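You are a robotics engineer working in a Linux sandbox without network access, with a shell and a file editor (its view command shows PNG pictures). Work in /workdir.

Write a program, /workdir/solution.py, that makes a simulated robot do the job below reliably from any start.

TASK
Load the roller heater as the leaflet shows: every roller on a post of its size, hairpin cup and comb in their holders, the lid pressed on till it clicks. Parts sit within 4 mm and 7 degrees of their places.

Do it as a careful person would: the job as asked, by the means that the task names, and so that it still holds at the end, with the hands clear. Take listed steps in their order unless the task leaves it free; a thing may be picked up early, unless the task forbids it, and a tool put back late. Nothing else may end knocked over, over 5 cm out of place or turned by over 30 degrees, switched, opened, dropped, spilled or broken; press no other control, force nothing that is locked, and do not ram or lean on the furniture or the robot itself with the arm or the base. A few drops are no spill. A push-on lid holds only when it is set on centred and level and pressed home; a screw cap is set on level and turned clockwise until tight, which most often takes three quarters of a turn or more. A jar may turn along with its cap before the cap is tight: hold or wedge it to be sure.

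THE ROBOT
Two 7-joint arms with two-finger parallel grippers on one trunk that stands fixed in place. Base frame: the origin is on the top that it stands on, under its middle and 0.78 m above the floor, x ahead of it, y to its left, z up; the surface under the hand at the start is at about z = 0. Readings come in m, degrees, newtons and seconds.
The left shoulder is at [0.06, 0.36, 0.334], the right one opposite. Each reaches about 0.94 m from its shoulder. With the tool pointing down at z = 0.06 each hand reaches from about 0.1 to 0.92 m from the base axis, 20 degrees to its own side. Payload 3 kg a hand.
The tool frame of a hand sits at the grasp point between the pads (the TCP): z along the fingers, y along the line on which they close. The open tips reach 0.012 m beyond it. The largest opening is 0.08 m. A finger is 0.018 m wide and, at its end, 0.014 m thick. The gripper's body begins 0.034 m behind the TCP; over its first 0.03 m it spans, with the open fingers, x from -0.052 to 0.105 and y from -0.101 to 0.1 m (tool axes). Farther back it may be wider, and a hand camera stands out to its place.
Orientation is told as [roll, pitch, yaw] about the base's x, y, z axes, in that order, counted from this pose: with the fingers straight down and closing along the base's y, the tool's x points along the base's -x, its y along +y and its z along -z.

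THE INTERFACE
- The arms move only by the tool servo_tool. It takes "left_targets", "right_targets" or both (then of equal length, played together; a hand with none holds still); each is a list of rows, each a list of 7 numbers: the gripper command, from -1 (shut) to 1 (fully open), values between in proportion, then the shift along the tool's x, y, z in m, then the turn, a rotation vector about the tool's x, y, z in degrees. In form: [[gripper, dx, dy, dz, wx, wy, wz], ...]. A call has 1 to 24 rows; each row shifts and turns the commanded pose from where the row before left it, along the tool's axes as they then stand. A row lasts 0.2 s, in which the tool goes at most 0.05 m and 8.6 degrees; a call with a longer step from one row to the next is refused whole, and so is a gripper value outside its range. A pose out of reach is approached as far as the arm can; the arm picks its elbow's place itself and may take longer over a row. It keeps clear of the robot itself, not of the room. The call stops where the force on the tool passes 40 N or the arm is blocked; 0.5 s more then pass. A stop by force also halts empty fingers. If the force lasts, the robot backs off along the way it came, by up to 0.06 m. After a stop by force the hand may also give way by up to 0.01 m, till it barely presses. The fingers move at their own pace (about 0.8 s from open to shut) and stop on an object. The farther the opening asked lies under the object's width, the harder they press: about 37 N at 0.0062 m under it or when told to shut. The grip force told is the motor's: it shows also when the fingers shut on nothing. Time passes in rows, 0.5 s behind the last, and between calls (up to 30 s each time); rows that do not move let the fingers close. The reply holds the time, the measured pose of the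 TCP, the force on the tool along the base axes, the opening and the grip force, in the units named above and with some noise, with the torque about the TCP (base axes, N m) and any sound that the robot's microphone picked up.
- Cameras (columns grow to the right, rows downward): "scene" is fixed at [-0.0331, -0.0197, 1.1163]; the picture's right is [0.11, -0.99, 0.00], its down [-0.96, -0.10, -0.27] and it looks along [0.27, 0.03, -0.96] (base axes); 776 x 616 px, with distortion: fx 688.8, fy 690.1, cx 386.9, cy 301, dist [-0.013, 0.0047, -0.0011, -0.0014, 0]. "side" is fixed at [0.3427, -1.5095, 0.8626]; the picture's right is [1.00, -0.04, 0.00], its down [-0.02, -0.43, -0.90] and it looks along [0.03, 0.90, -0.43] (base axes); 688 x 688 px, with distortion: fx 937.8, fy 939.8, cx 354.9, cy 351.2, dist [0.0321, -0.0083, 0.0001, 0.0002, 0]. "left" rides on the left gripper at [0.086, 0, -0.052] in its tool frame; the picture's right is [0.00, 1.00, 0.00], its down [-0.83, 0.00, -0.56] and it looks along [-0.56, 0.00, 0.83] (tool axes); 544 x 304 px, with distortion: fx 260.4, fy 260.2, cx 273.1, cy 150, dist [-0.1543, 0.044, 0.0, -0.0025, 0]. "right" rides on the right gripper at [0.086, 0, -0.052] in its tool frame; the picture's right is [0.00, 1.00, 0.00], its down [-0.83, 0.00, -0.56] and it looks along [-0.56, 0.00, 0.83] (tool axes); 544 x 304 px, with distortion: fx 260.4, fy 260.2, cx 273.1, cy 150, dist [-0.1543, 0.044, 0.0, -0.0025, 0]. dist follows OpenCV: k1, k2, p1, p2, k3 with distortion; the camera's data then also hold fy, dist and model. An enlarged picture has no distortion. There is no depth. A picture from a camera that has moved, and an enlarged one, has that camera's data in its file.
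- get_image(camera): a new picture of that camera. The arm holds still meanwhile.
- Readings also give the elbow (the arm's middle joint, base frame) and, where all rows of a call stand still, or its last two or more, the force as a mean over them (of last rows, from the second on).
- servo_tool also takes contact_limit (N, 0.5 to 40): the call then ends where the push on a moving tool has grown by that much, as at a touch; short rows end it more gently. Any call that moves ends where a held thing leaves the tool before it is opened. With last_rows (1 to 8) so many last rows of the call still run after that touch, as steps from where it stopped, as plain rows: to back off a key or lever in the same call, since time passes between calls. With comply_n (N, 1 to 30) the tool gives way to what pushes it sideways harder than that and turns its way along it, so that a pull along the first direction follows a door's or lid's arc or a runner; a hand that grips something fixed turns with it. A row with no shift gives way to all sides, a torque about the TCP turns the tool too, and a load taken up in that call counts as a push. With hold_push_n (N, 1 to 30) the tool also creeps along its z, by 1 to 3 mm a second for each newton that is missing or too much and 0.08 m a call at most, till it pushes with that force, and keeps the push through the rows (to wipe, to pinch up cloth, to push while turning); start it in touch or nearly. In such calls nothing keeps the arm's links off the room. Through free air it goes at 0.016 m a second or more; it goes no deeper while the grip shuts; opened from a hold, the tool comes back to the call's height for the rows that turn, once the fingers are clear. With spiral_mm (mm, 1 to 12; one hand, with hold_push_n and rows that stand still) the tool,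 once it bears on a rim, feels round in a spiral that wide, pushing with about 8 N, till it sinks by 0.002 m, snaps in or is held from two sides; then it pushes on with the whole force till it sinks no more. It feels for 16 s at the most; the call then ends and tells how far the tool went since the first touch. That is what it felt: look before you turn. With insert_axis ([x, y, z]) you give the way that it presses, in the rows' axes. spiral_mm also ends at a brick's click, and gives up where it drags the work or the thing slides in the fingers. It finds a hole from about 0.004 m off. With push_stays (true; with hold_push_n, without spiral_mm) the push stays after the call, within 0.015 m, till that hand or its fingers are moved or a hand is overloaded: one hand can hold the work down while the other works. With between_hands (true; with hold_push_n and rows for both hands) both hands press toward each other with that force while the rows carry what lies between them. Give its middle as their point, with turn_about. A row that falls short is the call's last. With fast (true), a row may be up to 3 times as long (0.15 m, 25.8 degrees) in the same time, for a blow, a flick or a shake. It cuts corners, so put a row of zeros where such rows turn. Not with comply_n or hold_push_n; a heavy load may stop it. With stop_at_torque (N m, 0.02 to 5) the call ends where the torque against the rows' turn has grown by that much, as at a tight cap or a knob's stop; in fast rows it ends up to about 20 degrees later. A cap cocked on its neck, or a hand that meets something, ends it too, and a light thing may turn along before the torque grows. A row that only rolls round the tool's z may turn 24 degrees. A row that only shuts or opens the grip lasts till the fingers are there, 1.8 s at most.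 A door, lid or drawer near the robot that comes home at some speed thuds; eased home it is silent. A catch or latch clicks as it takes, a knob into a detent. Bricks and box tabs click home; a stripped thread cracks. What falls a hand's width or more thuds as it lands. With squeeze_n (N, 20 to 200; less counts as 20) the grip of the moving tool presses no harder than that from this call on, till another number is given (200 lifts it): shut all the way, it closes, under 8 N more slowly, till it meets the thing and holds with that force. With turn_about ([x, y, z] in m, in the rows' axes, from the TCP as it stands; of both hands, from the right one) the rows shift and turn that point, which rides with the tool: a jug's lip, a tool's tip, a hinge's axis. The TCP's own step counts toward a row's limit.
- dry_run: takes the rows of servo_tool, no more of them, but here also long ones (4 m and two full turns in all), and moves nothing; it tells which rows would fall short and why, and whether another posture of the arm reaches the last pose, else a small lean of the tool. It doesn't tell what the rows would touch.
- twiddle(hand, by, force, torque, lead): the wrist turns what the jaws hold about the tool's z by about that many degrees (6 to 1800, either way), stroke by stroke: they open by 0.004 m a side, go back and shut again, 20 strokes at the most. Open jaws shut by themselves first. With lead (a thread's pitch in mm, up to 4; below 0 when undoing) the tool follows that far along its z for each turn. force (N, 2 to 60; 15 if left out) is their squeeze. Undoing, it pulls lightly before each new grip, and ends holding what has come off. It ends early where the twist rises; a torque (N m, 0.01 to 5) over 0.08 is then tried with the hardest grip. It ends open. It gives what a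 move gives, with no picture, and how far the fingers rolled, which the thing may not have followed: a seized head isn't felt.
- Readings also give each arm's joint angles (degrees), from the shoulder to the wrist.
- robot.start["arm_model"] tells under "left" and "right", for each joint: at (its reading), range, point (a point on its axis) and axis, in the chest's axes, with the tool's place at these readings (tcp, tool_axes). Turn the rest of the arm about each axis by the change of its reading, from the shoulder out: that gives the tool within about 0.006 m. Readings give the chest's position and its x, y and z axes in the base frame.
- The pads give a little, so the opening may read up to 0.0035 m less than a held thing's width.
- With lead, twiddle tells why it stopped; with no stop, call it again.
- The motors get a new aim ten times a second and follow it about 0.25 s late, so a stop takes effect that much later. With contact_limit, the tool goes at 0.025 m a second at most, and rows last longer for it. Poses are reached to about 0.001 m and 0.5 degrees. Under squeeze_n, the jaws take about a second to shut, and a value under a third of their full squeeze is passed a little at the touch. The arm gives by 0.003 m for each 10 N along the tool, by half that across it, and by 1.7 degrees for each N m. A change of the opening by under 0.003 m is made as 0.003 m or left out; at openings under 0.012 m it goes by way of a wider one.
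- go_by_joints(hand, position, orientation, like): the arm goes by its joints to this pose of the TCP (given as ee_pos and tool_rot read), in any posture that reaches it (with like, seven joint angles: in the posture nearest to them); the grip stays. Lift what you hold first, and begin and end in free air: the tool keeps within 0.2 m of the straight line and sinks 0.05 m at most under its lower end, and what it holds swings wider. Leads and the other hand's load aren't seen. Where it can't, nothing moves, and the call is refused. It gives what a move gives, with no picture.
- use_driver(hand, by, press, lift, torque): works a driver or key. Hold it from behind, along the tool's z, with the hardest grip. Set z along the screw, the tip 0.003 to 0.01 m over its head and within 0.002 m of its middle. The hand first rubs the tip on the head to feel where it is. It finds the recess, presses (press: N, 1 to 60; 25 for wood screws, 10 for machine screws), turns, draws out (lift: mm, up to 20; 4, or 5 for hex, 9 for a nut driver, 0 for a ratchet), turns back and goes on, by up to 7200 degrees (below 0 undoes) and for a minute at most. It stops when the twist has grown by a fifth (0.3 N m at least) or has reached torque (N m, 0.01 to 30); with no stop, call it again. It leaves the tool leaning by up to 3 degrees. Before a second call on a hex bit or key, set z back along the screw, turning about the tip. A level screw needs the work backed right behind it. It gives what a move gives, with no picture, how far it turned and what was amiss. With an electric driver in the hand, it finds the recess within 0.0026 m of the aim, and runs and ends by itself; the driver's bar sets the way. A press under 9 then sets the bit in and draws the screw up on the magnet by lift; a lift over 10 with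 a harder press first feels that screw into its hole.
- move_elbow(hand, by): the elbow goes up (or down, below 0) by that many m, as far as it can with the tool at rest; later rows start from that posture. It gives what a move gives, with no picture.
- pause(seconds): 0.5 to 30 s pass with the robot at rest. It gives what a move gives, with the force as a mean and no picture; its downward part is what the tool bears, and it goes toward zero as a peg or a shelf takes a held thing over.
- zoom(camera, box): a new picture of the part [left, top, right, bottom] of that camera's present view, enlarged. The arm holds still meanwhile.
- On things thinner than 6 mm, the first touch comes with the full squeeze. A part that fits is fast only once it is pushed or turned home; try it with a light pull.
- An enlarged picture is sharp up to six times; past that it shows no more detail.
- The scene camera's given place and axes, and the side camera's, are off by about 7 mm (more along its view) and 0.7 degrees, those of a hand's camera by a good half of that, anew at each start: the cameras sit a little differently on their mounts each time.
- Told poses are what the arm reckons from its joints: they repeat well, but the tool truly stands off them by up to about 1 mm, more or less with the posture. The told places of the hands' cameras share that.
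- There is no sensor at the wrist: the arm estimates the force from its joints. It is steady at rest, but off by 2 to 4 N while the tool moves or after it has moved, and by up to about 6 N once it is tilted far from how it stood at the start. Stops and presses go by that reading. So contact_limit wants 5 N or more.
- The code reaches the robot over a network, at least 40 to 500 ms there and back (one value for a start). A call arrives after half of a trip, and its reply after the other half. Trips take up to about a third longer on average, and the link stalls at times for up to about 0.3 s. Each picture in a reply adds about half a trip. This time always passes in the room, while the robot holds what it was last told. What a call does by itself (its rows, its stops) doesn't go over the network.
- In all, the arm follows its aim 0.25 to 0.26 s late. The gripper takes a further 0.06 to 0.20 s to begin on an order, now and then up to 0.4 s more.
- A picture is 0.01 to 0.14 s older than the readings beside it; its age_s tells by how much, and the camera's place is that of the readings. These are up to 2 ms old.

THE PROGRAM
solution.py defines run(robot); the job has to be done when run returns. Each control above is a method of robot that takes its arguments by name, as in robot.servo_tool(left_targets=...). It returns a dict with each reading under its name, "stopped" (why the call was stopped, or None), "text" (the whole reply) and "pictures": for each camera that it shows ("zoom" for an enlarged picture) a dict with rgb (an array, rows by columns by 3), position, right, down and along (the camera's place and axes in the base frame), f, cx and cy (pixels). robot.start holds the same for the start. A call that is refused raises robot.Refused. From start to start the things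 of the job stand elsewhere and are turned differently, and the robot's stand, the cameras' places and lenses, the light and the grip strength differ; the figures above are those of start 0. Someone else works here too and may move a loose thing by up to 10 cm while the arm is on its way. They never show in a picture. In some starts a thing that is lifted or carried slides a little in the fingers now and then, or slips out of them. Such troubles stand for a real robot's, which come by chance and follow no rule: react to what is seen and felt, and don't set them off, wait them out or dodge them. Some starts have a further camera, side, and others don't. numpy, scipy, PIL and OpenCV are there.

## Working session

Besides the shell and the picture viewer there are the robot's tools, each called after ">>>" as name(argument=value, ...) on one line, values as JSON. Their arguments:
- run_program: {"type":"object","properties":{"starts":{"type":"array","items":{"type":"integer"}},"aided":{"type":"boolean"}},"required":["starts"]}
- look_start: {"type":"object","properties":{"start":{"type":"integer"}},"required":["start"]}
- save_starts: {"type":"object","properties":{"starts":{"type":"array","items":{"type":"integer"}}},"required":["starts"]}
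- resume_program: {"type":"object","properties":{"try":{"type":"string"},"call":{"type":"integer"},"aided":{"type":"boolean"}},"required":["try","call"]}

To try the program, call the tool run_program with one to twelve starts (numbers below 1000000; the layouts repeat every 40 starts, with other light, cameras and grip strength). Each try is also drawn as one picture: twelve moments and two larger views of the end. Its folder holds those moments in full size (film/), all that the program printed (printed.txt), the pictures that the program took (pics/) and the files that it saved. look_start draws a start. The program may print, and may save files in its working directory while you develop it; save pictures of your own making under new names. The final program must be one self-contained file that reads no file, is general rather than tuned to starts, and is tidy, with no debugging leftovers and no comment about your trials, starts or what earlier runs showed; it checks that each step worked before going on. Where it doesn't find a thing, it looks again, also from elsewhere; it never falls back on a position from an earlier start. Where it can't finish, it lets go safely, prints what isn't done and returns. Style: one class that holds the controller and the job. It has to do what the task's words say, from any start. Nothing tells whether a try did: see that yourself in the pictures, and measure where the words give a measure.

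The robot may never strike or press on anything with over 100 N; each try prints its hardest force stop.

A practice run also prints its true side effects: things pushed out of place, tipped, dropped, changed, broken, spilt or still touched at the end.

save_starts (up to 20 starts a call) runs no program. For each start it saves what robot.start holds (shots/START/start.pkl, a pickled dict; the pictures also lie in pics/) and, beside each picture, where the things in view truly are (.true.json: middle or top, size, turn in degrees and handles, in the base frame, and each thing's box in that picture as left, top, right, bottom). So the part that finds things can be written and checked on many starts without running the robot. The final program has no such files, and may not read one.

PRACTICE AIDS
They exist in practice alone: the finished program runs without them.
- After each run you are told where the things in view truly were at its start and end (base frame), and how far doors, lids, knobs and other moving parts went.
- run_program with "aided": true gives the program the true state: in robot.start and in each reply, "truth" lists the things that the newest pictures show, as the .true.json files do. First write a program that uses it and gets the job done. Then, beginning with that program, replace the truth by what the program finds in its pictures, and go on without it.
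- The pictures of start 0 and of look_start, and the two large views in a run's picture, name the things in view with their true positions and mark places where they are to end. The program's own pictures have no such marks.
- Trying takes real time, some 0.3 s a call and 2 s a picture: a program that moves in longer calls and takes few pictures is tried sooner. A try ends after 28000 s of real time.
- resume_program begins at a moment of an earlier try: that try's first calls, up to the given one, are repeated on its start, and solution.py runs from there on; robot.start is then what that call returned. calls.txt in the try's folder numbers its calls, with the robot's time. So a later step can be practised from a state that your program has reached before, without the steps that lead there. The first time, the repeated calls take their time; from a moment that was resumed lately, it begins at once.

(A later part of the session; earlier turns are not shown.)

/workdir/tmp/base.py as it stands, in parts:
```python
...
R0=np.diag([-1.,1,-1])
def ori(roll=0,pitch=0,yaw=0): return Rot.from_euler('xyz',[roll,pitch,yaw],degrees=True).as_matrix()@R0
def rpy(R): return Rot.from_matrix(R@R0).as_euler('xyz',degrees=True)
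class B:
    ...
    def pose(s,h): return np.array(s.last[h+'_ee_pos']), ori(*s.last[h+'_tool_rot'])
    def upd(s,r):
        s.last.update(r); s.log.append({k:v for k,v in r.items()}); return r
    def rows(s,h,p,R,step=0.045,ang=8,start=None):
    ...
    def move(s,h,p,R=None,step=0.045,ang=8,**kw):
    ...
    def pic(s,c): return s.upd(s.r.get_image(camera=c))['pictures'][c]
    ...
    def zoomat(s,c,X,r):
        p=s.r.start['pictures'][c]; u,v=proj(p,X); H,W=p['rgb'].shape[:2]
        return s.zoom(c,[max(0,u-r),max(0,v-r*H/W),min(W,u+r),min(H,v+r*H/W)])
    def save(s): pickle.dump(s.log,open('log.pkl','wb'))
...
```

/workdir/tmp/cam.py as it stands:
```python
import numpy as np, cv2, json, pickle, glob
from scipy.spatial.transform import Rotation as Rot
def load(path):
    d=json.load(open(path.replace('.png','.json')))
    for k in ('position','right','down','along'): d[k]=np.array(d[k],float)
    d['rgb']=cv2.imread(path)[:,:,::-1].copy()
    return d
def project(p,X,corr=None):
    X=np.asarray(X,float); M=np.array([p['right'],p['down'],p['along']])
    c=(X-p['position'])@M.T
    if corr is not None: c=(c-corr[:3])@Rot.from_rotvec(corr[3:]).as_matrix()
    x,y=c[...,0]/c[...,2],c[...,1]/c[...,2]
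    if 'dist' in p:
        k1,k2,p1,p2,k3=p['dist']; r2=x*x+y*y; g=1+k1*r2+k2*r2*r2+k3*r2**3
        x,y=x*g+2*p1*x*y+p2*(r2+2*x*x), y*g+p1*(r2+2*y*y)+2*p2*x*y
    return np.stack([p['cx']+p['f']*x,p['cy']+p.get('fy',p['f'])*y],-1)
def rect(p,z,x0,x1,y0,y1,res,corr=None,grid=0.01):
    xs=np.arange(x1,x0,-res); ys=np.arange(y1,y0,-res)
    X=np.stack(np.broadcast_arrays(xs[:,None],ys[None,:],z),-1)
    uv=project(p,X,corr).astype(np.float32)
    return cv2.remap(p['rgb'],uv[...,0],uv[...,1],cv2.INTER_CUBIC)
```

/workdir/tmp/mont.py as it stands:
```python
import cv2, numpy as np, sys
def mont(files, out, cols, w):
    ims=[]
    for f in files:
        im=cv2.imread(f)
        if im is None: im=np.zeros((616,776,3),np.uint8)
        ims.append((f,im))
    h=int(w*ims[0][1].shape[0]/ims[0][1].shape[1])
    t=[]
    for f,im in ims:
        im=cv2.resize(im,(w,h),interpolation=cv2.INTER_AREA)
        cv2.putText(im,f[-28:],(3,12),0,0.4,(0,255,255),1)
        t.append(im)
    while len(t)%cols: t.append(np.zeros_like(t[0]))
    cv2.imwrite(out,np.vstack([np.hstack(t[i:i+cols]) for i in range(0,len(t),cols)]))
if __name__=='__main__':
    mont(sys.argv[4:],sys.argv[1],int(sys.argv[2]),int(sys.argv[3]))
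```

View /workdir/tmp/m0.png

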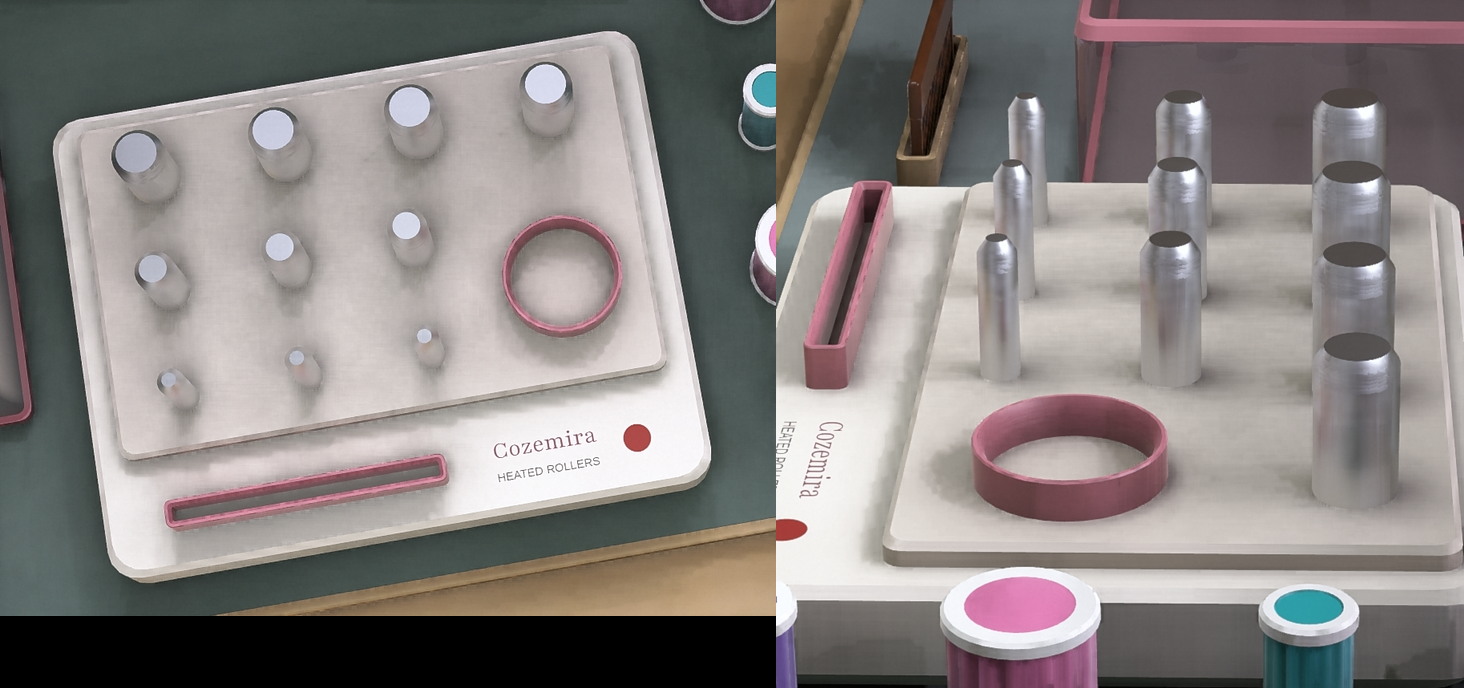

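```bash
cd /workdir; cat > tmp/g1.py <<'E'
import sys; sys.path.insert(0,'tmp')
from cam import *
from scipy.optimize import least_squares
np.set_printoptions(precision=4,suppress=True,linewidth=150)
P='runs/006_start7/pics/'
a=load(P+'029_zoom.png'); b=load(P+'026_zoom.png')
def back(p,u,v,axis,val):
    d=p['along']+p['right']*(u-p['cx'])/p['f']+p['down']*(v-p['cy'])/p['f']
    return p['position']+d*(val-p['position'][axis])/d[axis]
ua=[(136,153),(273,130),(408,106),(545,83),(152,268),(279,247),(406,225),(168,380),(296,357),(424,335)]
ub=[(1349,98),(1352,171),(1354,254),(1357,346),(1183,97),(1177,164),(1170,238),(1025,96),(1012,163),(997,237)]
A=np.array([back(a,u,v,2,.094) for u,v in ua]); Bq=np.array([back(b,u-776,v,2,.094) for u,v in ub])
oa=np.array([0,A[:4,1].mean()-.09,0]); ob=np.array([0,Bq[:4,1].mean()-.09,0])
print(np.c_[A-oa-[.345,.09,0],Bq-ob-[.345,.09,0]])
print('offs',oa,ob)
for n,(u,v),z in (('c1',(53,135),.036),('c2',(632,35),.036),('c3',(712,462),.036),('c4',(115,570),.036),('ring',(562,274),.056),('dot',(637,437),.038),('s1',(164,501),.052),('s2',(444,453),.052),('s3',(448,480),.052),('s4',(167,527),.052),('d1',(78,131),.044),('d2',(607,44),.044),('d3',(667,365),.044),('d4',(123,458),.044)):
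    print(n,back(a,u,v,2,z)-oa-[.345,.09,0])
print('roller tops',back(b,1020-776,604,2,.071)-ob,back(b,1309-776,607,2,.071)-ob)
y=Bq[3,1]; print('L post base front',back(b,1357-776,507,1,y-.0115),'dia',back(b,1400-776,400,1,y)-back(b,1313-776,400,1,y),'top dia',back(b,1390-776,346,1,y)-back(b,1324-776,346,1,y))
y=Bq[6,1]; print('M post base front',back(b,1170-776,385,1,y-.008),'dia',back(b,1201-776,320,1,y)-back(b,1141-776,320,1,y),'top dia',back(b,1191-776,238,1,y)-back(b,1149-776,238,1,y))
y=Bq[9,1]; print('S post base front',back(b,1000-776,381,1,y-.005),'dia',back(b,1020-776,320,1,y)-back(b,980-776,320,1,y),'top dia',back(b,1008-776,238,1,y)-back(b,985-776,238,1,y))
yr=back(a,562,274,2,.056)[1]-oa[1]+ob[1]
print('ring',back(b,1070-776,438,1,yr),back(b,1168-776,438,1,yr)-back(b,972-776,438,1,yr),back(b,1070-776,520,1,yr-.0265))
for v in (541,553,568): print('deck',back(b,400,v,1,.09-.1265+ob[1]))
for v in (586,603): print('base',back(b,400,v,1,.09-.14+ob[1]))
ys=back(a,446,466,2,.052)[1]-oa[1]+ob[1]
print('slot',back(b,826-776,347,1,ys),back(b,826-776,388,1,ys),back(b,848-776,347,1,ys)-back(b,804-776,347,1,ys))
E
python3 tmp/g1.py
```

```text
[[ 0.0795  0.0926  0.094   0.0706  0.0921  0.094 ]
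 [ 0.0795  0.0307  0.094   0.0706  0.0312  0.094 ]
 [ 0.0801 -0.0305  0.094   0.0702 -0.0309  0.094 ]
 [ 0.0801 -0.0928  0.094   0.07   -0.0924  0.094 ]
 [ 0.0259  0.0927  0.094   0.0168  0.0927  0.094 ]
 [ 0.0256  0.0359  0.094   0.0166  0.0365  0.094 ]
 [ 0.0258 -0.0211  0.094   0.0164 -0.0198  0.094 ]
 [-0.0254  0.0927  0.094  -0.0344  0.0933  0.094 ]
 [-0.0249  0.0358  0.094  -0.0343  0.037   0.094 ]
 [-0.0249 -0.0212  0.094  -0.0345 -0.0193  0.094 ]]
offs [0.     0.0055 0.    ] [0.     0.0009 0.    ]
c1 [0.1138 0.1393 0.036 ]
c2 [ 0.1153 -0.1383  0.036 ]
c3 [-0.0937 -0.1392  0.036 ]
c4 [-0.0957  0.138   0.036 ]
ring [ 0.001  -0.0859  0.056 ]
dot [-0.0766 -0.1072  0.038 ]
s1 [-0.0709  0.1089  0.052 ]
s2 [-0.0711 -0.0193  0.052 ]
s3 [-0.0836 -0.0191  0.052 ]
s4 [-0.0829  0.1092  0.052 ]
d1 [0.111 0.126 0.044]
d2 [ 0.1102 -0.1255  0.044 ]
d3 [-0.0469 -0.1264  0.044 ]
d4 [-0.0466  0.126   0.044 ]
roller tops [ 0.3294 -0.1032  0.071 ] [ 0.4016 -0.1043  0.071 ]
L post base front [ 0.4153 -0.013   0.0502] dia [0.024  0.     0.0001] top dia [0.0181 0.     0.    ]
M post base front [0.3611 0.0631 0.0498] dia [0.0178 0.     0.    ] top dia [0.0123 0.     0.    ]
S post base front [0.3103 0.0666 0.0493] dia [0.0119 0.     0.    ] top dia [0.0068 0.     0.    ]
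ring [0.3352 0.005  0.0621] [0.0548 0.     0.0002] [ 0.3365 -0.0215  0.0506]
deck [ 0.366  -0.0356  0.052 ]
deck [ 0.366  -0.0356  0.0483]
deck [ 0.3659 -0.0356  0.0436]
base [ 0.3664 -0.0491  0.0458]
base [ 0.3663 -0.0491  0.0406]
slot [0.2583 0.0717 0.0579] [0.2576 0.0717 0.0443] [0.0131 0.     0.    ]
```

```bash
cd /workdir; cat > tmp/kin.py <<'E'
import numpy as np
from scipy.spatial.transform import Rotation as Rot
def turn(axis, ang):
    K=np.array([[0,-axis[2],axis[1]],[axis[2],0,-axis[0]],[-axis[1],axis[0],0]])
    return np.eye(3)+np.sin(ang)[...,None,None]*K+(1-np.cos(ang))[...,None,None]*(K@K)
class Arm:
    def __init__(s,start,h):
        m=start['arm_model'][h]; C=np.array(start['chest axes']); c=np.array(start['chest position'])
        s.q0=np.radians(m['at']); s.lim=np.radians(m['range'])
        s.P=np.array(m['point'])@C+c; A=np.array(m['axis'])@C; s.A=A/np.linalg.norm(A,axis=1)[:,None]
        s.p0=np.array(m['tcp'])@C+c; s.R0=Rot.from_matrix((np.array(m['tool_axes'])@C).T).as_matrix()
        S,_,U,E,W,_,V=s.P; a2,a4,a6=s.A[1],s.A[3],s.A[5]; z=s.R0[:,2]
        d=s.A[4]*np.sign(s.A[4]@(W-E)); X=np.array([1.,0,0]); Z=np.array([0,0,1.]); G=S*[1,1,0]
        caps=[(0,G+.04*Z-.085*X,G+.04*Z-.01*X,.085),(0,G+.1*Z,S,.06),(1,S-.07*a2,S+.07*a2,.06),(2,S,U,.06),(3,E-.06*a4,E+.06*a4,.06),
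              (4,W-.384*d,W-.24*d,.06),(5,W-.22*d+.03*a6,W-.08*d+.085*a6,.04),(5,W+.085*a6,W-.0*a6,.05),(6,W,V,.048),(6,V-.045*z,V+.06*z,.045)]
        L=[];C_=[];r=[]
        for l,a,b,rad in caps:
            n=int(np.ceil(np.linalg.norm(b-a)/.035))+1
            for t in np.linspace(0,1,n): L.append(l);C_.append(a+t*(b-a));r.append(rad)
        s.L=np.array(L);s.C=np.array(C_);s.r=np.array(r)
    def chain(s,q):
        q=np.asarray(q); R=np.broadcast_to(np.eye(3),q.shape[:-1]+(3,3)); t=np.zeros(q.shape[:-1]+(3,)); Rs=[R];ts=[t]
        for i in range(7):
            Ri=turn(s.A[i],q[...,i]-s.q0[i]); ti=s.P[i]-Ri@s.P[i]
            t=t+(R@ti[...,None])[...,0]; R=R@Ri; Rs.append(R);ts.append(t)
        return np.stack(Rs,-3),np.stack(ts,-2)
    def fk(s,q,jac=False):
        Rs,ts=s.chain(q); p=Rs[...,7,:,:]@s.p0+ts[...,7,:]; R=Rs[...,7,:,:]@s.R0
        if not jac: return p,R
        A=(Rs[...,:7,:,:]@s.A[...,None])[...,0]; P=(Rs[...,:7,:,:]@s.P[...,None])[...,0]+ts[...,:7,:]
        J=np.concatenate([np.cross(A,p[...,None,:]-P),A],-1).swapaxes(-1,-2)
        return p,R,J
    def spheres(s,q):
        Rs,ts=s.chain(q)
        return (Rs[...,s.L,:,:]@s.C[...,None])[...,0]+ts[...,s.L,:]
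    def ik(s,q,p,R,iters=30,W=None):
        q=np.array(q,float); 
        for _ in range(iters):
            pc,Rc,J=s.fk(q,True)
            e=np.concatenate([p-pc,Rot.from_matrix((R@Rc.swapaxes(-1,-2)).reshape(-1,3,3)).as_rotvec().reshape(pc.shape)],-1)
            dq=(J.swapaxes(-1,-2)@np.linalg.solve(J@J.swapaxes(-1,-2)+1e-4*np.eye(6),e[...,None]))[...,0]
            dq*=np.minimum(1,.3/(np.abs(dq).max(-1,keepdims=True)+1e-9))
            q=np.clip(q+dq,s.lim[:,0],s.lim[:,1])
        return q,e
E
cat > tmp/k1.py <<'E'
import sys; sys.path.insert(0,'tmp')
from cam import *; from kin import *; from base import ori
np.set_printoptions(precision=1,suppress=True,linewidth=170)
from scipy.spatial.transform import Slerp
for run,s in (('005_start0',0),('006_start7',7)):
    st=pickle.load(open(f'shots/{s}/start.pkl','rb')); log=pickle.load(open(f'runs/{run}/log.pkl','rb'))
    for h in ('left','right'):
        a=Arm(st,h); prev=st
        for r in log:
            if h+'_ee_pos' not in r: continue
            q=np.radians(r[h+'_joint angles']); qp=np.radians(prev[h+'_joint angles'])
            if np.abs(q-qp).max()<.02: continue
            p,R=a.fk(q); p0,R0=a.fk(qp); sl=Slerp([0,1],Rot.from_matrix([R0,R])); qq=qp
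            for t in np.linspace(0,1,30): qq,_=a.ik(qq,p0+t*(p-p0),sl(t).as_matrix(),3)
            print(h,'fk err mm',1000*(p-r[h+'_ee_pos']),'q',np.degrees(q),'sim-q',np.degrees(qq-q))
            prev=r
st=pickle.load(open(f'shots/6/start.pkl','rb')); ims=[]
for s,c in ((0,'side'),(5,'scene')):
    st=pickle.load(open(f'shots/{s}/start.pkl','rb')); p=st['pictures'][c]; im=cv2.resize(p['rgb'][:616,:,::-1].copy(),None,fx=1.3,fy=1.3)
    for h in ('left','right'):
        a=Arm(st,h); C=a.spheres(a.q0)
        for c_,r in zip(C,a.r):
            u=project(p,c_)*1.3; cv2.circle(im,(int(u[0]),int(u[1])),int(1.3*r*p['f']/((c_-p['position'])@p['along'])),(0,0,255) if h=='left' else (0,200,0),1)
    ims.append(im)
cv2.imwrite('tmp/m0.png',np.hstack(ims))
E
python3 tmp/k1.py
```

```text
left fk err mm [-0.1  0.1 -0.3] q [ -7.1  -7.2  -8.4 124.1  -1.2  63.1 -14.9] sim-q [ 0.1 -0.  -0.1 -0.  -0.   0.   0. ]
right fk err mm [-0.2  0.5 -0.5] q [ 13.  -19.9   9.1 144.7   3.7  55.   19.4] sim-q [ 0.1  0.  -0.1  0.  -0.  -0.   0. ]
right fk err mm [0.1 0.3 0.4] q [ 25.6 -19.6  -3.1 144.4  -1.3  55.2 -66.8] sim-q [ 0.3 -0.  -0.3 -0.  -0.1  0.   0.1]
right fk err mm [-0.   0.6  0.2] q [ 39.6   7.4  16.7 127.2  -2.6  45.7 -31.8] sim-q [ 0.9 -0.  -0.9  0.   0.2 -0.  -0.1]
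right fk err mm [-0.5 -0.3 -0.7] q [ 47.8  13.8   8.5 129.   -3.3  37.5  58.5] sim-q [ 0.8 -0.  -0.8  0.   0.3 -0.  -0.2]
right fk err mm [0.  0.3 0.1] q [ 38.5 -19.   -3.7 161.3  -2.   37.3  36.7] sim-q [-1.7  0.   1.9  0.   1.  -0.  -0.7]
left fk err mm [-0.1  0.1  0.1] q [  5.  -19.8  -3.5 135.6  -1.2  64.1   2.3] sim-q [ 0.3 -0.  -0.3 -0.  -0.1  0.   0.1]
left fk err mm [ 0.3 -0.4  0.5] q [  2.8 -27.1  -5.  164.2  -3.4  42.7   0.7] sim-q [ 0.1 -0.  -0.2 -0.  -0.1  0.   0.1]
left fk err mm [-0.5 -0.1 -0.5] q [ -1.3 -30.2  25.7 168.1  19.4  41.4  96.6] sim-q [ 0.2  0.1 -0.3  0.  -0.2 -0.   0.2]
left fk err mm [ 0.7 -0.3  0.5] q [ -6.3   2.6  -0.8 133.9  -3.8  73.2  -5.1] sim-q [-0.2 -0.   0.2 -0.  -0.   0.   0. ]
left fk err mm [0.1 0.3 0.3] q [-10.4 -16.   -6.8 131.8  -2.1  64.2 -16.2] sim-q [-0.  0.  0.  0.  0. -0. -0.]
right fk err mm [0.2 0.5 0.6] q [  2.3 -19.7  -0.8 135.4  -0.3  64.3   1.6] sim-q [ 0.1 -0.  -0.  -0.  -0.   0.   0. ]
right fk err mm [0.3 0.4 0.3] q [ 16.9  -9.5  23.3 158.8   7.1  30.2  33.7] sim-q [ 0.   0.  -0.1  0.  -0.  -0.   0. ]
right fk err mm [-0.1  0.4  0.5] q [ 24.2  14.2  29.3 123.1  -9.8  44.9  59.7] sim-q [ 0. -0. -0.  0.  0. -0. -0.]
right fk err mm [-0.4  0.2  0.3] q [ 12.2   4.2  39.4 146.1  -5.   30.4 -34.4] sim-q [-0.8  0.   0.7 -0.  -0.1  0.   0.1]
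right fk err mm [-0.4 -0.4 -0.5] q [ 10.5 -15.2  32.  155.1  13.1  38.7 -58.7] sim-q [ 0.3  0.  -0.3  0.  -0.1 -0.   0.1]
right fk err mm [-0.6 -0.1 -0.3] q [  30.4  -15.2   20.7  169.6   11.8   24.9 -130.6] sim-q [-1.2 -0.1  1.4 -0.   0.9  0.1 -0.6]
```

View /workdir/tmp/m0.png

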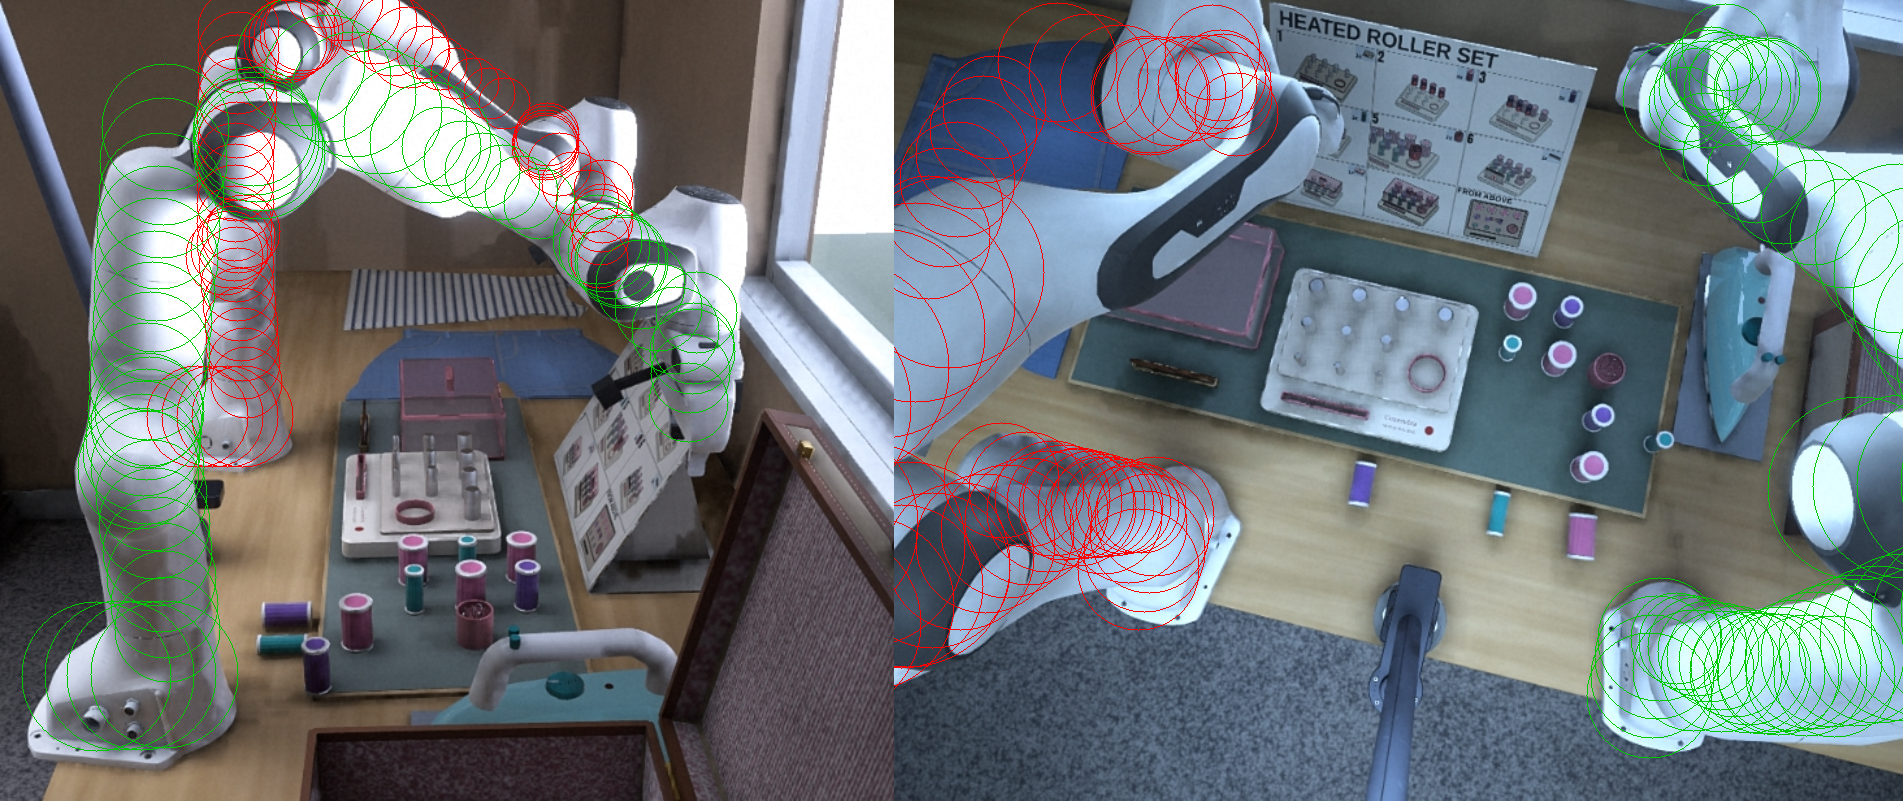

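```bash
cd /workdir; sed -i 's/(5,W-.22\*d+.03\*a6,W-.08\*d+.085\*a6,.04),(5,W+.085\*a6,W-.0\*a6,.05),(6,W,V,.048),(6,V-.045\*z,V+.06\*z,.045)/(5,W-.22*d-.03*a6,W-.08*d-.085*a6,.04),(5,W-.08*a6,W-.0*a6,.05),(6,W,V,.048),(6,V-.045*z,V+.06*z,.045)/; s/(4,W-.384\*d,W-.24\*d,.06)/(4,W-.384*d,W-.22*d,.06)/' tmp/kin.py
cat > tmp/e3.py <<'E'
def run(robot):
    b=B(robot); A={h:Arm(robot.start,h) for h in ('left','right')}
    np.set_printoptions(precision=3,suppress=True,linewidth=170)
    def goq(h,q):
        p,R=A[h].fk(np.radians(q)); t=time.time(); t0=b.last['time_s']
        try: r=b.upd(robot.go_by_joints(hand=h,position=p.tolist(),orientation=rpy(R).tolist(),like=list(map(float,q))))
        except robot.Refused as e: print('refused',h,q,e); return
        print('goq',h,q,p,rpy(R),'->',r[h+'_joint angles'],r[h+'_ee_pos'],r[h+'_tool_rot'],r['stopped'],'%.1f s, real %.1f'%(r['time_s']-t0,time.time()-t)); return r
    b.move('left',b.pose('left')[0]+[0,0,.1]); b.move('right',b.pose('right')[0]+[0,0,.1])
    r=goq('left',[-35,-25,0,115,0,90,-35]); print(r['text'][-400:])
    goq('right',[20,-20,0,145,0,55,110])
    p=b.pose('right')[0]; b.zoomat('side',p+[0,0,.08],110)
    goq('right',[20,-20,0,145,0,55,20])
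    b.zoomat('scene',[0.05,0,.1],90); b.zoomat('side',[0.05,0,.1],90)
    goq('right',[-30,-30,50,145,30,55,20])
    goq('right',[-35,-25,0,115,0,90,-35])
    b.pic('scene'); b.pic('side')
    goq('right',[0,-50,0,95,0,110,0])
    b.pic('scene'); b.pic('side')
    b.move('left',[0.35,0.1,0.3],ori())
    out=[]
    def probe(h,pts):
        p,R=b.pose(h); rows=[]
        for p2,R2 in pts:
            p2=np.array(p2); rows.append([1]+(R.T@(p2-p)).tolist()+np.degrees(Rot.from_matrix(R.T@R2).as_rotvec()).tolist()); p,R=p2,R2
        r=robot.dry_run(**{h+'_targets':rows}); out.append((h,dict(b.last,pictures=None),pts,r['text'])); print(h,pts[-1][0],rpy(pts[-1][1]),r['text'][:230])
    for z in (0.02,0.06,0.2):
        for yaw in (0,90,-90):
            for st,en in (([.3,-.36],[.06,-.36]),([.23,-.19],[.06,-.36]),([.12,-.12],[.12,-.36]),([.3,0],[0,0]),([.06,.15],[.06,-.1])):
                probe('left',[(st+[.25],ori(yaw=yaw)),(st+[z],ori(yaw=yaw)),(en+[z],ori(yaw=yaw))])
    pickle.dump(out,open('probes.pkl','wb'))
    b.save()
E
cat tmp/base.py tmp/kin.py tmp/e3.py > solution.py
```

```text
(no output)
```

>>> run_program(starts=[7])

```text
start 7: the program ran to its end; ended at 39 s after 61 calls; force stops 0; side effects: none; picture: runs/007_start7/film.png
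truly, at the start (base frame, m): roller heater middle [0.345, 0.09, 0.052], turned -90.0 degrees; large hair roller middle [0.26, -0.249, 0.04], turned -90.0 degrees; large hair roller middle [0.332, -0.105, 0.04], turned -90.0 degrees; large hair roller middle [0.404, -0.177, 0.04], turned -90.0 degrees; large hair roller middle [0.476, -0.105, 0.04], turned -90.0 degrees; medium hair roller middle [0.26, -0.105, 0.04], turned -90.0 degrees; medium hair roller middle [0.172, -0.159, 0.016], turned 80.0 degrees; medium hair roller middle [0.476, -0.177, 0.04], turned -90.0 degrees; small hair roller middle [0.26, -0.177, 0.04], turned -90.0 degrees; small hair roller middle [0.195, -0.298, 0.031], turned 8.0 degrees; small hair roller middle [0.404, -0.105, 0.04], turned -90.0 degrees; hairpin cup middle [0.404, -0.249, 0.032], turned -90.0 degrees; setting comb middle [0.26, 0.37, 0.029], turned -90.0 degrees; clear heater lid middle [0.405, 0.392, 0.062], turned -90.0 degrees; leaflet middle [0.66, 0.09, 0.133], turned -90.0 degrees; iron heat dial middle [0.495, -0.435, 0.085], turned to 0.0 degrees (shut 0.0, open 270.0)
truly, at the end (base frame, m): roller heater middle [0.345, 0.09, 0.052], turned -90.0 degrees; large hair roller middle [0.26, -0.249, 0.04], turned -90.0 degrees; large hair roller middle [0.332, -0.105, 0.04], turned -90.0 degrees; large hair roller middle [0.404, -0.177, 0.04], turned -90.0 degrees; large hair roller middle [0.476, -0.105, 0.04], turned -90.0 degrees; medium hair roller middle [0.26, -0.105, 0.04], turned -90.0 degrees; medium hair roller middle [0.172, -0.159, 0.016], turned 80.0 degrees; medium hair roller middle [0.476, -0.177, 0.04], turned -90.0 degrees; small hair roller middle [0.26, -0.177, 0.04], turned -90.0 degrees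; small hair roller middle [0.195, -0.298, 0.031], turned 8.0 degrees; small hair roller middle [0.404, -0.105, 0.04], turned -90.0 degrees; hairpin cup middle [0.404, -0.249, 0.032], turned -90.0 degrees; setting comb middle [0.26, 0.37, 0.029], turned -90.0 degrees; clear heater lid middle [0.405, 0.392, 0.062], turned -90.0 degrees; green felt board middle [0.375, 0.09, 0.011], turned -90.0 degrees; leaflet middle [0.66, 0.09, 0.133], turned -90.0 degrees
truly, parts that move: iron heat dial turns from 0 (shut) to 270 (open) degrees: 0 at the start, 0 to 0 on the way, 0 at the end; case lid turns from 0 (shut) to 102 (open) degrees: 102 at the start, 102 to 102 on the way, 102 at the end
re)
left [0, 0, 0.2] [0. 0. 0.] left hand would fall short: row 3 (row 3: the arm would meet the robot's body; short by 0.09 m and 0.0 degrees; no clear posture reaches the last pose from here)
left [0.06, -0.1, 0.2] [0. 0. 0.] left hand would fall short: row 1, 2, 3 (row 1: joint 2, 4 at its end (1 is at the shoulder); short by 0.022 m and 0.0 degrees; another posture of the arm reaches the last pose)
left [0.06, -0.36, 0.2] [ 0.  0. 90.] left hand would fall short: row 1, 2, 3 (row 1: the arm would meet the robot's body; short by 0.073 m and 14.0 degrees; no clear posture reaches the last pose from here)
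left [0.06, -0.36, 0.2] [ 0.  0. 90.] left hand would fall short: row 1, 2, 3 (row 1: the arm would meet the robot's body; short by 0.029 m and 8.0 degrees; no clear posture reaches the last pose from here)
left [0.12, -0.36, 0.2] [ 0.  0. 90.] left hand would fall short: row 1, 2, 3 (row 1: the arm would meet the robot's body; short by 0.056 m and 15.0 degrees; no clear posture reaches the last pose from here)
left [0, 0, 0.2] [ 0.  0. 90.] left hand would fall short: row 3 (row 3: the arm would meet the robot's body; short by 0.174 m and 0.0 degrees; no clear posture reaches the last pose from here)
left [0.06, -0.1, 0.2] [ 0.  0. 90.] left hand would fall short: row 1, 2, 3 (row 1: joint 2, 4, 7 at its end (1 is at the shoulder); short by 0.022 m and 6.0 degrees; no clear posture reaches the last pose from here; it does with the tool turned by [0.0, -15.0, 0.0]
left [0.06, -0.36, 0.2] [  0.   0. -90.] left hand would fall short: row 3 (row 3: the arm would meet the other arm; short by 0.179 m and 0.0 degrees; no clear posture reaches the last pose from here)
left [0.06, -0.36, 0.2] [  0.   0. -90.] left hand would fall short: row 3 (row 3: the arm would meet the other arm; short by 0.185 m and 0.0 degrees; no clear posture reaches the last pose from here)
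left [0.12, -0.36, 0.2] [  0.   0. -90.] left hand would fall short: row 3 (row 3: the arm would meet the other arm; short by 0.171 m and 0.0 degrees; no clear posture reaches the last pose from here)
left [0, 0, 0.2] [  0.   0. -90.] left hand would fall short: row 3 (row 3: the arm would meet the robot's body; short by 0.088 m and 0.0 degrees; no clear posture reaches the last pose from here)
left [0.06, -0.1, 0.2] [  0.   0. -90.] left hand would fall short: row 1, 2, 3 (row 1: the arm would meet the robot's body; short by 0.031 m and 9.0 degrees; another posture of the arm reaches the last pose)
```

```bash
cd /workdir; R=runs/007_start7; grep -v "^left \[" $R/printed.txt | cut -c1-260; grep "^left \[" $R/printed.txt | sed 's/left hand would fall short://; s/the arm would meet//; s/(1 is at the shoulder)//; s/ of the arm reaches the last pose/ ok/; s/no clear posture reaches the last pose from here/none/; s/degrees//g; s/about the base axes//' | cut -c1-170; ls $R/pics | grep png | tr '\n' ' '; F=($(ls $R/pics/*.png | grep -v 000_)); python3 tmp/mont.py tmp/m0.png 4 480 ${F[@]}
```

```text
mv left [0.64  0.177 0.437] [0. 0. 0.] -> [0.6398, 0.1769, 0.4375] [0.0, -0.1, 0.0] q [13.0, 8.3, 4.9, 92.4, -0.7, 79.2, 18.0] F [-2.0, 0.9, 0.7] w 0.08 None t 1.3 real 0.8 []
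mv right [ 0.572 -0.343  0.458] [0.  0.1 0. ] -> [0.5718, -0.3429, 0.458] [0.0, 0.0, 0.0] q [2.5, -9.1, -0.6, 110.3, -0.1, 78.8, 2.0] F [1.8, 0.6, -3.3] w 0.08 None t 2.7 real 0.9 []
goq left [-35, -25, 0, 115, 0, 90, -35] [0.399 0.597 0.531] [-0.004  0.006 -0.005] -> [-35.0, -25.0, 0.0, 115.0, 0.0, 90.1, -35.1] [0.3979, 0.5971, 0.531] [0.0, 0.1, -0.1] None 2.4 s, real 1.5
_pos: [0.572, -0.3424, 0.4574]
right_tool_rot: [0.0, 0.1, 0.0]
right_contact_force: [1.5, 0.6, -3.1]
right_wrist_torque: [-0.15, 0.24, -0.04]
right_gripper_width: 0.08
right_grasp_force: 0.0
right_joint angles: [2.5, -9.0, -0.6, 110.4, -0.1, 78.8, 2.0]
right_elbow: [0.0921, -0.3589, 0.659]
chest position: [-0.0001, 0.0, 0.3341]
chest axes: [[1.0, 0.0003, 0.0], [-0.0003, 1.0, 0.0], [0.0, 0.0, 1.0]]
goq right [20, -20, 0, 145, 0, 55, 110] [ 0.454 -0.217  0.3  ] [ -0.      0.001 -90.003] -> [18.8, -20.0, 1.2, 145.0, 0.4, 54.9, 109.9] [0.4541, -0.2164, 0.2992] [0.0, -0.1, -90.2] None 3.5 s, real 2.5
goq right [20, -20, 0, 145, 0, 55, 20] [ 0.454 -0.217  0.3  ] [ 0.001  0.    -0.003] -> [20.2, -19.9, -0.2, 144.9, 0.3, 55.1, 19.7] [0.454, -0.2162, 0.2994] [0.2, 0.2, 0.1] None 3.7 s, real 2.0
goq right [-30, -30, 50, 145, 30, 55, 20] [ 0.459 -0.197  0.294] [  3.726  -2.138 -20.78 ] -> [-27.8, -28.9, 48.0, 145.2, 28.3, 54.3, 21.2] [0.459, -0.1968, 0.294] [3.8, -2.1, -20.8] None 3.2 s, real 1.5
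goq right [-35, -25, 0, 115, 0, 90, -35] [ 0.398 -0.597  0.531] [ 0.001 -0.    -0.003] -> [-36.2, -25.0, 1.0, 115.1, 0.4, 89.8, -35.3] [0.3992, -0.5965, 0.5305] [-0.1, -0.1, 0.0] None 3.1 s, real 1.8
goq right [0, -50, 0, 95, 0, 110, 0] [ 0.251 -0.36   0.78 ] [  0.001 -25.     -0.003] -> [0.0, -50.1, 0.0, 95.2, 0.1, 109.7, 0.0] [0.252, -0.3595, 0.7797] [0.1, -25.1, 0.1] None 2.9 s, real 1.4
mv left [0.35 0.1  0.3 ] [0. 0. 0.] -> [0.3498, 0.1007, 0.2986] [0.2, 0.2, 0.1] q [-14.0, -41.5, 52.0, 147.7, 34.9, 65.6, 13.8] F [-3.1, 3.1, 0.8] w 0.08 None t 26.1 real 2.2 []
left [0.06, -0.36, 0.02] [0. 0. 0.]  row 3 (row 3:  the other arm; short by 0.21 m and 0.0 ; none)
left [0.06, -0.36, 0.02] [0. 0. 0.]  row 3 (row 3:  the robot's body; short by 0.165 m and 0.0 ; none)
left [0.12, -0.36, 0.02] [0. 0. 0.]  row 3 (row 3:  the robot's body; short by 0.195 m and 0.0 ; none)
left [0, 0, 0.02] [0. 0. 0.]  row 3 (row 3:  the robot's body; short by 0.155 m and 0.0 ; none)
left [0.06, -0.1, 0.02] [0. 0. 0.]  row 1, 2, 3 (row 1: joint 2, 4 at its end ; short by 0.022 m and 0.0 ; another posture ok)
left [0.06, -0.36, 0.02] [ 0.  0. 90.]  row 1, 2, 3 (row 1:  the robot's body; short by 0.073 m and 14.0 ; none)
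left [0.06, -0.36, 0.02] [ 0.  0. 90.]  row 1, 2, 3 (row 1:  the robot's body; short by 0.029 m and 8.0 ; none)
left [0.12, -0.36, 0.02] [ 0.  0. 90.]  row 1, 2, 3 (row 1:  the robot's body; short by 0.056 m and 15.0 ; none)
left [0, 0, 0.02] [ 0.  0. 90.]  row 3 (row 3:  the robot's body; short by 0.149 m and 0.0 ; none)
left [0.06, -0.1, 0.02] [ 0.  0. 90.]  row 1, 2, 3 (row 1: joint 2, 4, 7 at its end ; short by 0.022 m and 6.0 ; another posture ok)
left [0.06, -0.36, 0.02] [  0.   0. -90.]  row 3 (row 3:  the other arm; short by 0.204 m and 0.0 ; none)
left [0.06, -0.36, 0.02] [  0.   0. -90.]  row 3 (row 3:  the other arm; short by 0.18 m and 0.0 ; none)
left [0.12, -0.36, 0.02] [  0.   0. -90.]  row 3 (row 3:  the robot's body; short by 0.147 m and 0.0 ; none)
left [0, 0, 0.02] [  0.   0. -90.]  row 3 (row 3:  the robot's body; short by 0.134 m and 0.0 ; none)
left [0.06, -0.1, 0.02] [  0.   0. -90.]  row 1, 2, 3 (row 1:  the robot's body; short by 0.031 m and 9.0 ; none; it does with the tool turned by [0.0, 15.0, 0.0]  abou
left [0.06, -0.36, 0.06] [0. 0. 0.]  row 3 (row 3:  the robot's body; short by 0.21 m and 0.0 ; none)
left [0.06, -0.36, 0.06] [0. 0. 0.]  row 3 (row 3:  the robot's body; short by 0.165 m and 0.0 ; none)
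left [0.12, -0.36, 0.06] [0. 0. 0.]  row 3 (row 3:  the robot's body; short by 0.195 m and 0.0 ; none)
left [0, 0, 0.06] [0. 0. 0.]  row 3 (row 3:  the robot's body; short by 0.121 m and 0.0 ; none)
left [0.06, -0.1, 0.06] [0. 0. 0.]  row 1, 2, 3 (row 1: joint 2, 4 at its end ; short by 0.022 m and 0.0 ; none; it does with the tool turned by [-15.0, 0.0, 0.0] de
left [0.06, -0.36, 0.06] [ 0.  0. 90.]  row 1, 2, 3 (row 1:  the robot's body; short by 0.073 m and 14.0 ; none)
left [0.06, -0.36, 0.06] [ 0.  0. 90.]  row 1, 2, 3 (row 1:  the robot's body; short by 0.029 m and 8.0 ; none)
left [0.12, -0.36, 0.06] [ 0.  0. 90.]  row 1, 2, 3 (row 1:  the robot's body; short by 0.056 m and 15.0 ; none)
left [0, 0, 0.06] [ 0.  0. 90.]  row 3 (row 3:  the robot's body; short by 0.16 m and 0.0 ; none)
left [0.06, -0.1, 0.06] [ 0.  0. 90.]  row 1, 2, 3 (row 1: joint 2, 4, 7 at its end ; short by 0.022 m and 6.0 ; another posture ok)
left [0.06, -0.36, 0.06] [  0.   0. -90.]  row 3 (row 3:  the other arm; short by 0.204 m and 0.0 ; none)
left [0.06, -0.36, 0.06] [  0.   0. -90.]  row 3 (row 3:  the other arm; short by 0.168 m and 0.0 ; none)
left [0.12, -0.36, 0.06] [  0.   0. -90.]  row 3 (row 3:  the other arm; short by 0.156 m and 0.0 ; none)
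left [0, 0, 0.06] [  0.   0. -90.]  row 3 (row 3:  the robot's body; short by 0.121 m and 0.0 ; none)
left [0.06, -0.1, 0.06] [  0.   0. -90.]  row 1, 2, 3 (row 1:  the robot's body; short by 0.031 m and 9.0 ; none; it does with the tool turned by [0.0, 15.0, 0.0]  abou
left [0.06, -0.36, 0.2] [0. 0. 0.]  row 3 (row 3:  the other arm; short by 0.168 m and 0.0 ; none)
left [0.06, -0.36, 0.2] [0. 0. 0.]  row 3 (row 3:  the other arm; short by 0.152 m and 0.0 ; none)
left [0.12, -0.36, 0.2] [0. 0. 0.]  row 3 (row 3:  the other arm; short by 0.174 m and 0.0 ; none)
left [0, 0, 0.2] [0. 0. 0.]  row 3 (row 3:  the robot's body; short by 0.09 m and 0.0 ; none)
left [0.06, -0.1, 0.2] [0. 0. 0.]  row 1, 2, 3 (row 1: joint 2, 4 at its end ; short by 0.022 m and 0.0 ; another posture ok)
left [0.06, -0.36, 0.2] [ 0.  0. 90.]  row 1, 2, 3 (row 1:  the robot's body; short by 0.073 m and 14.0 ; none)
left [0.06, -0.36, 0.2] [ 0.  0. 90.]  row 1, 2, 3 (row 1:  the robot's body; short by 0.029 m and 8.0 ; none)
left [0.12, -0.36, 0.2] [ 0.  0. 90.]  row 1, 2, 3 (row 1:  the robot's body; short by 0.056 m and 15.0 ; none)
left [0, 0, 0.2] [ 0.  0. 90.]  row 3 (row 3:  the robot's body; short by 0.174 m and 0.0 ; none)
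left [0.06, -0.1, 0.2] [ 0.  0. 90.]  row 1, 2, 3 (row 1: joint 2, 4, 7 at its end ; short by 0.022 m and 6.0 ; none; it does with the tool turned by [0.0, -15.0, 0.0]
left [0.06, -0.36, 0.2] [  0.   0. -90.]  row 3 (row 3:  the other arm; short by 0.179 m and 0.0 ; none)
left [0.06, -0.36, 0.2] [  0.   0. -90.]  row 3 (row 3:  the other arm; short by 0.185 m and 0.0 ; none)
left [0.12, -0.36, 0.2] [  0.   0. -90.]  row 3 (row 3:  the other arm; short by 0.171 m and 0.0 ; none)
left [0, 0, 0.2] [  0.   0. -90.]  row 3 (row 3:  the robot's body; short by 0.088 m and 0.0 ; none)
left [0.06, -0.1, 0.2] [  0.   0. -90.]  row 1, 2, 3 (row 1:  the robot's body; short by 0.031 m and 9.0 ; another posture ok)
000_left.png 000_right.png 000_scene.png 000_side.png 006_zoom.png 009_zoom.png 010_zoom.png 014_scene.png 015_side.png 017_scene.png 018_side.png 
```

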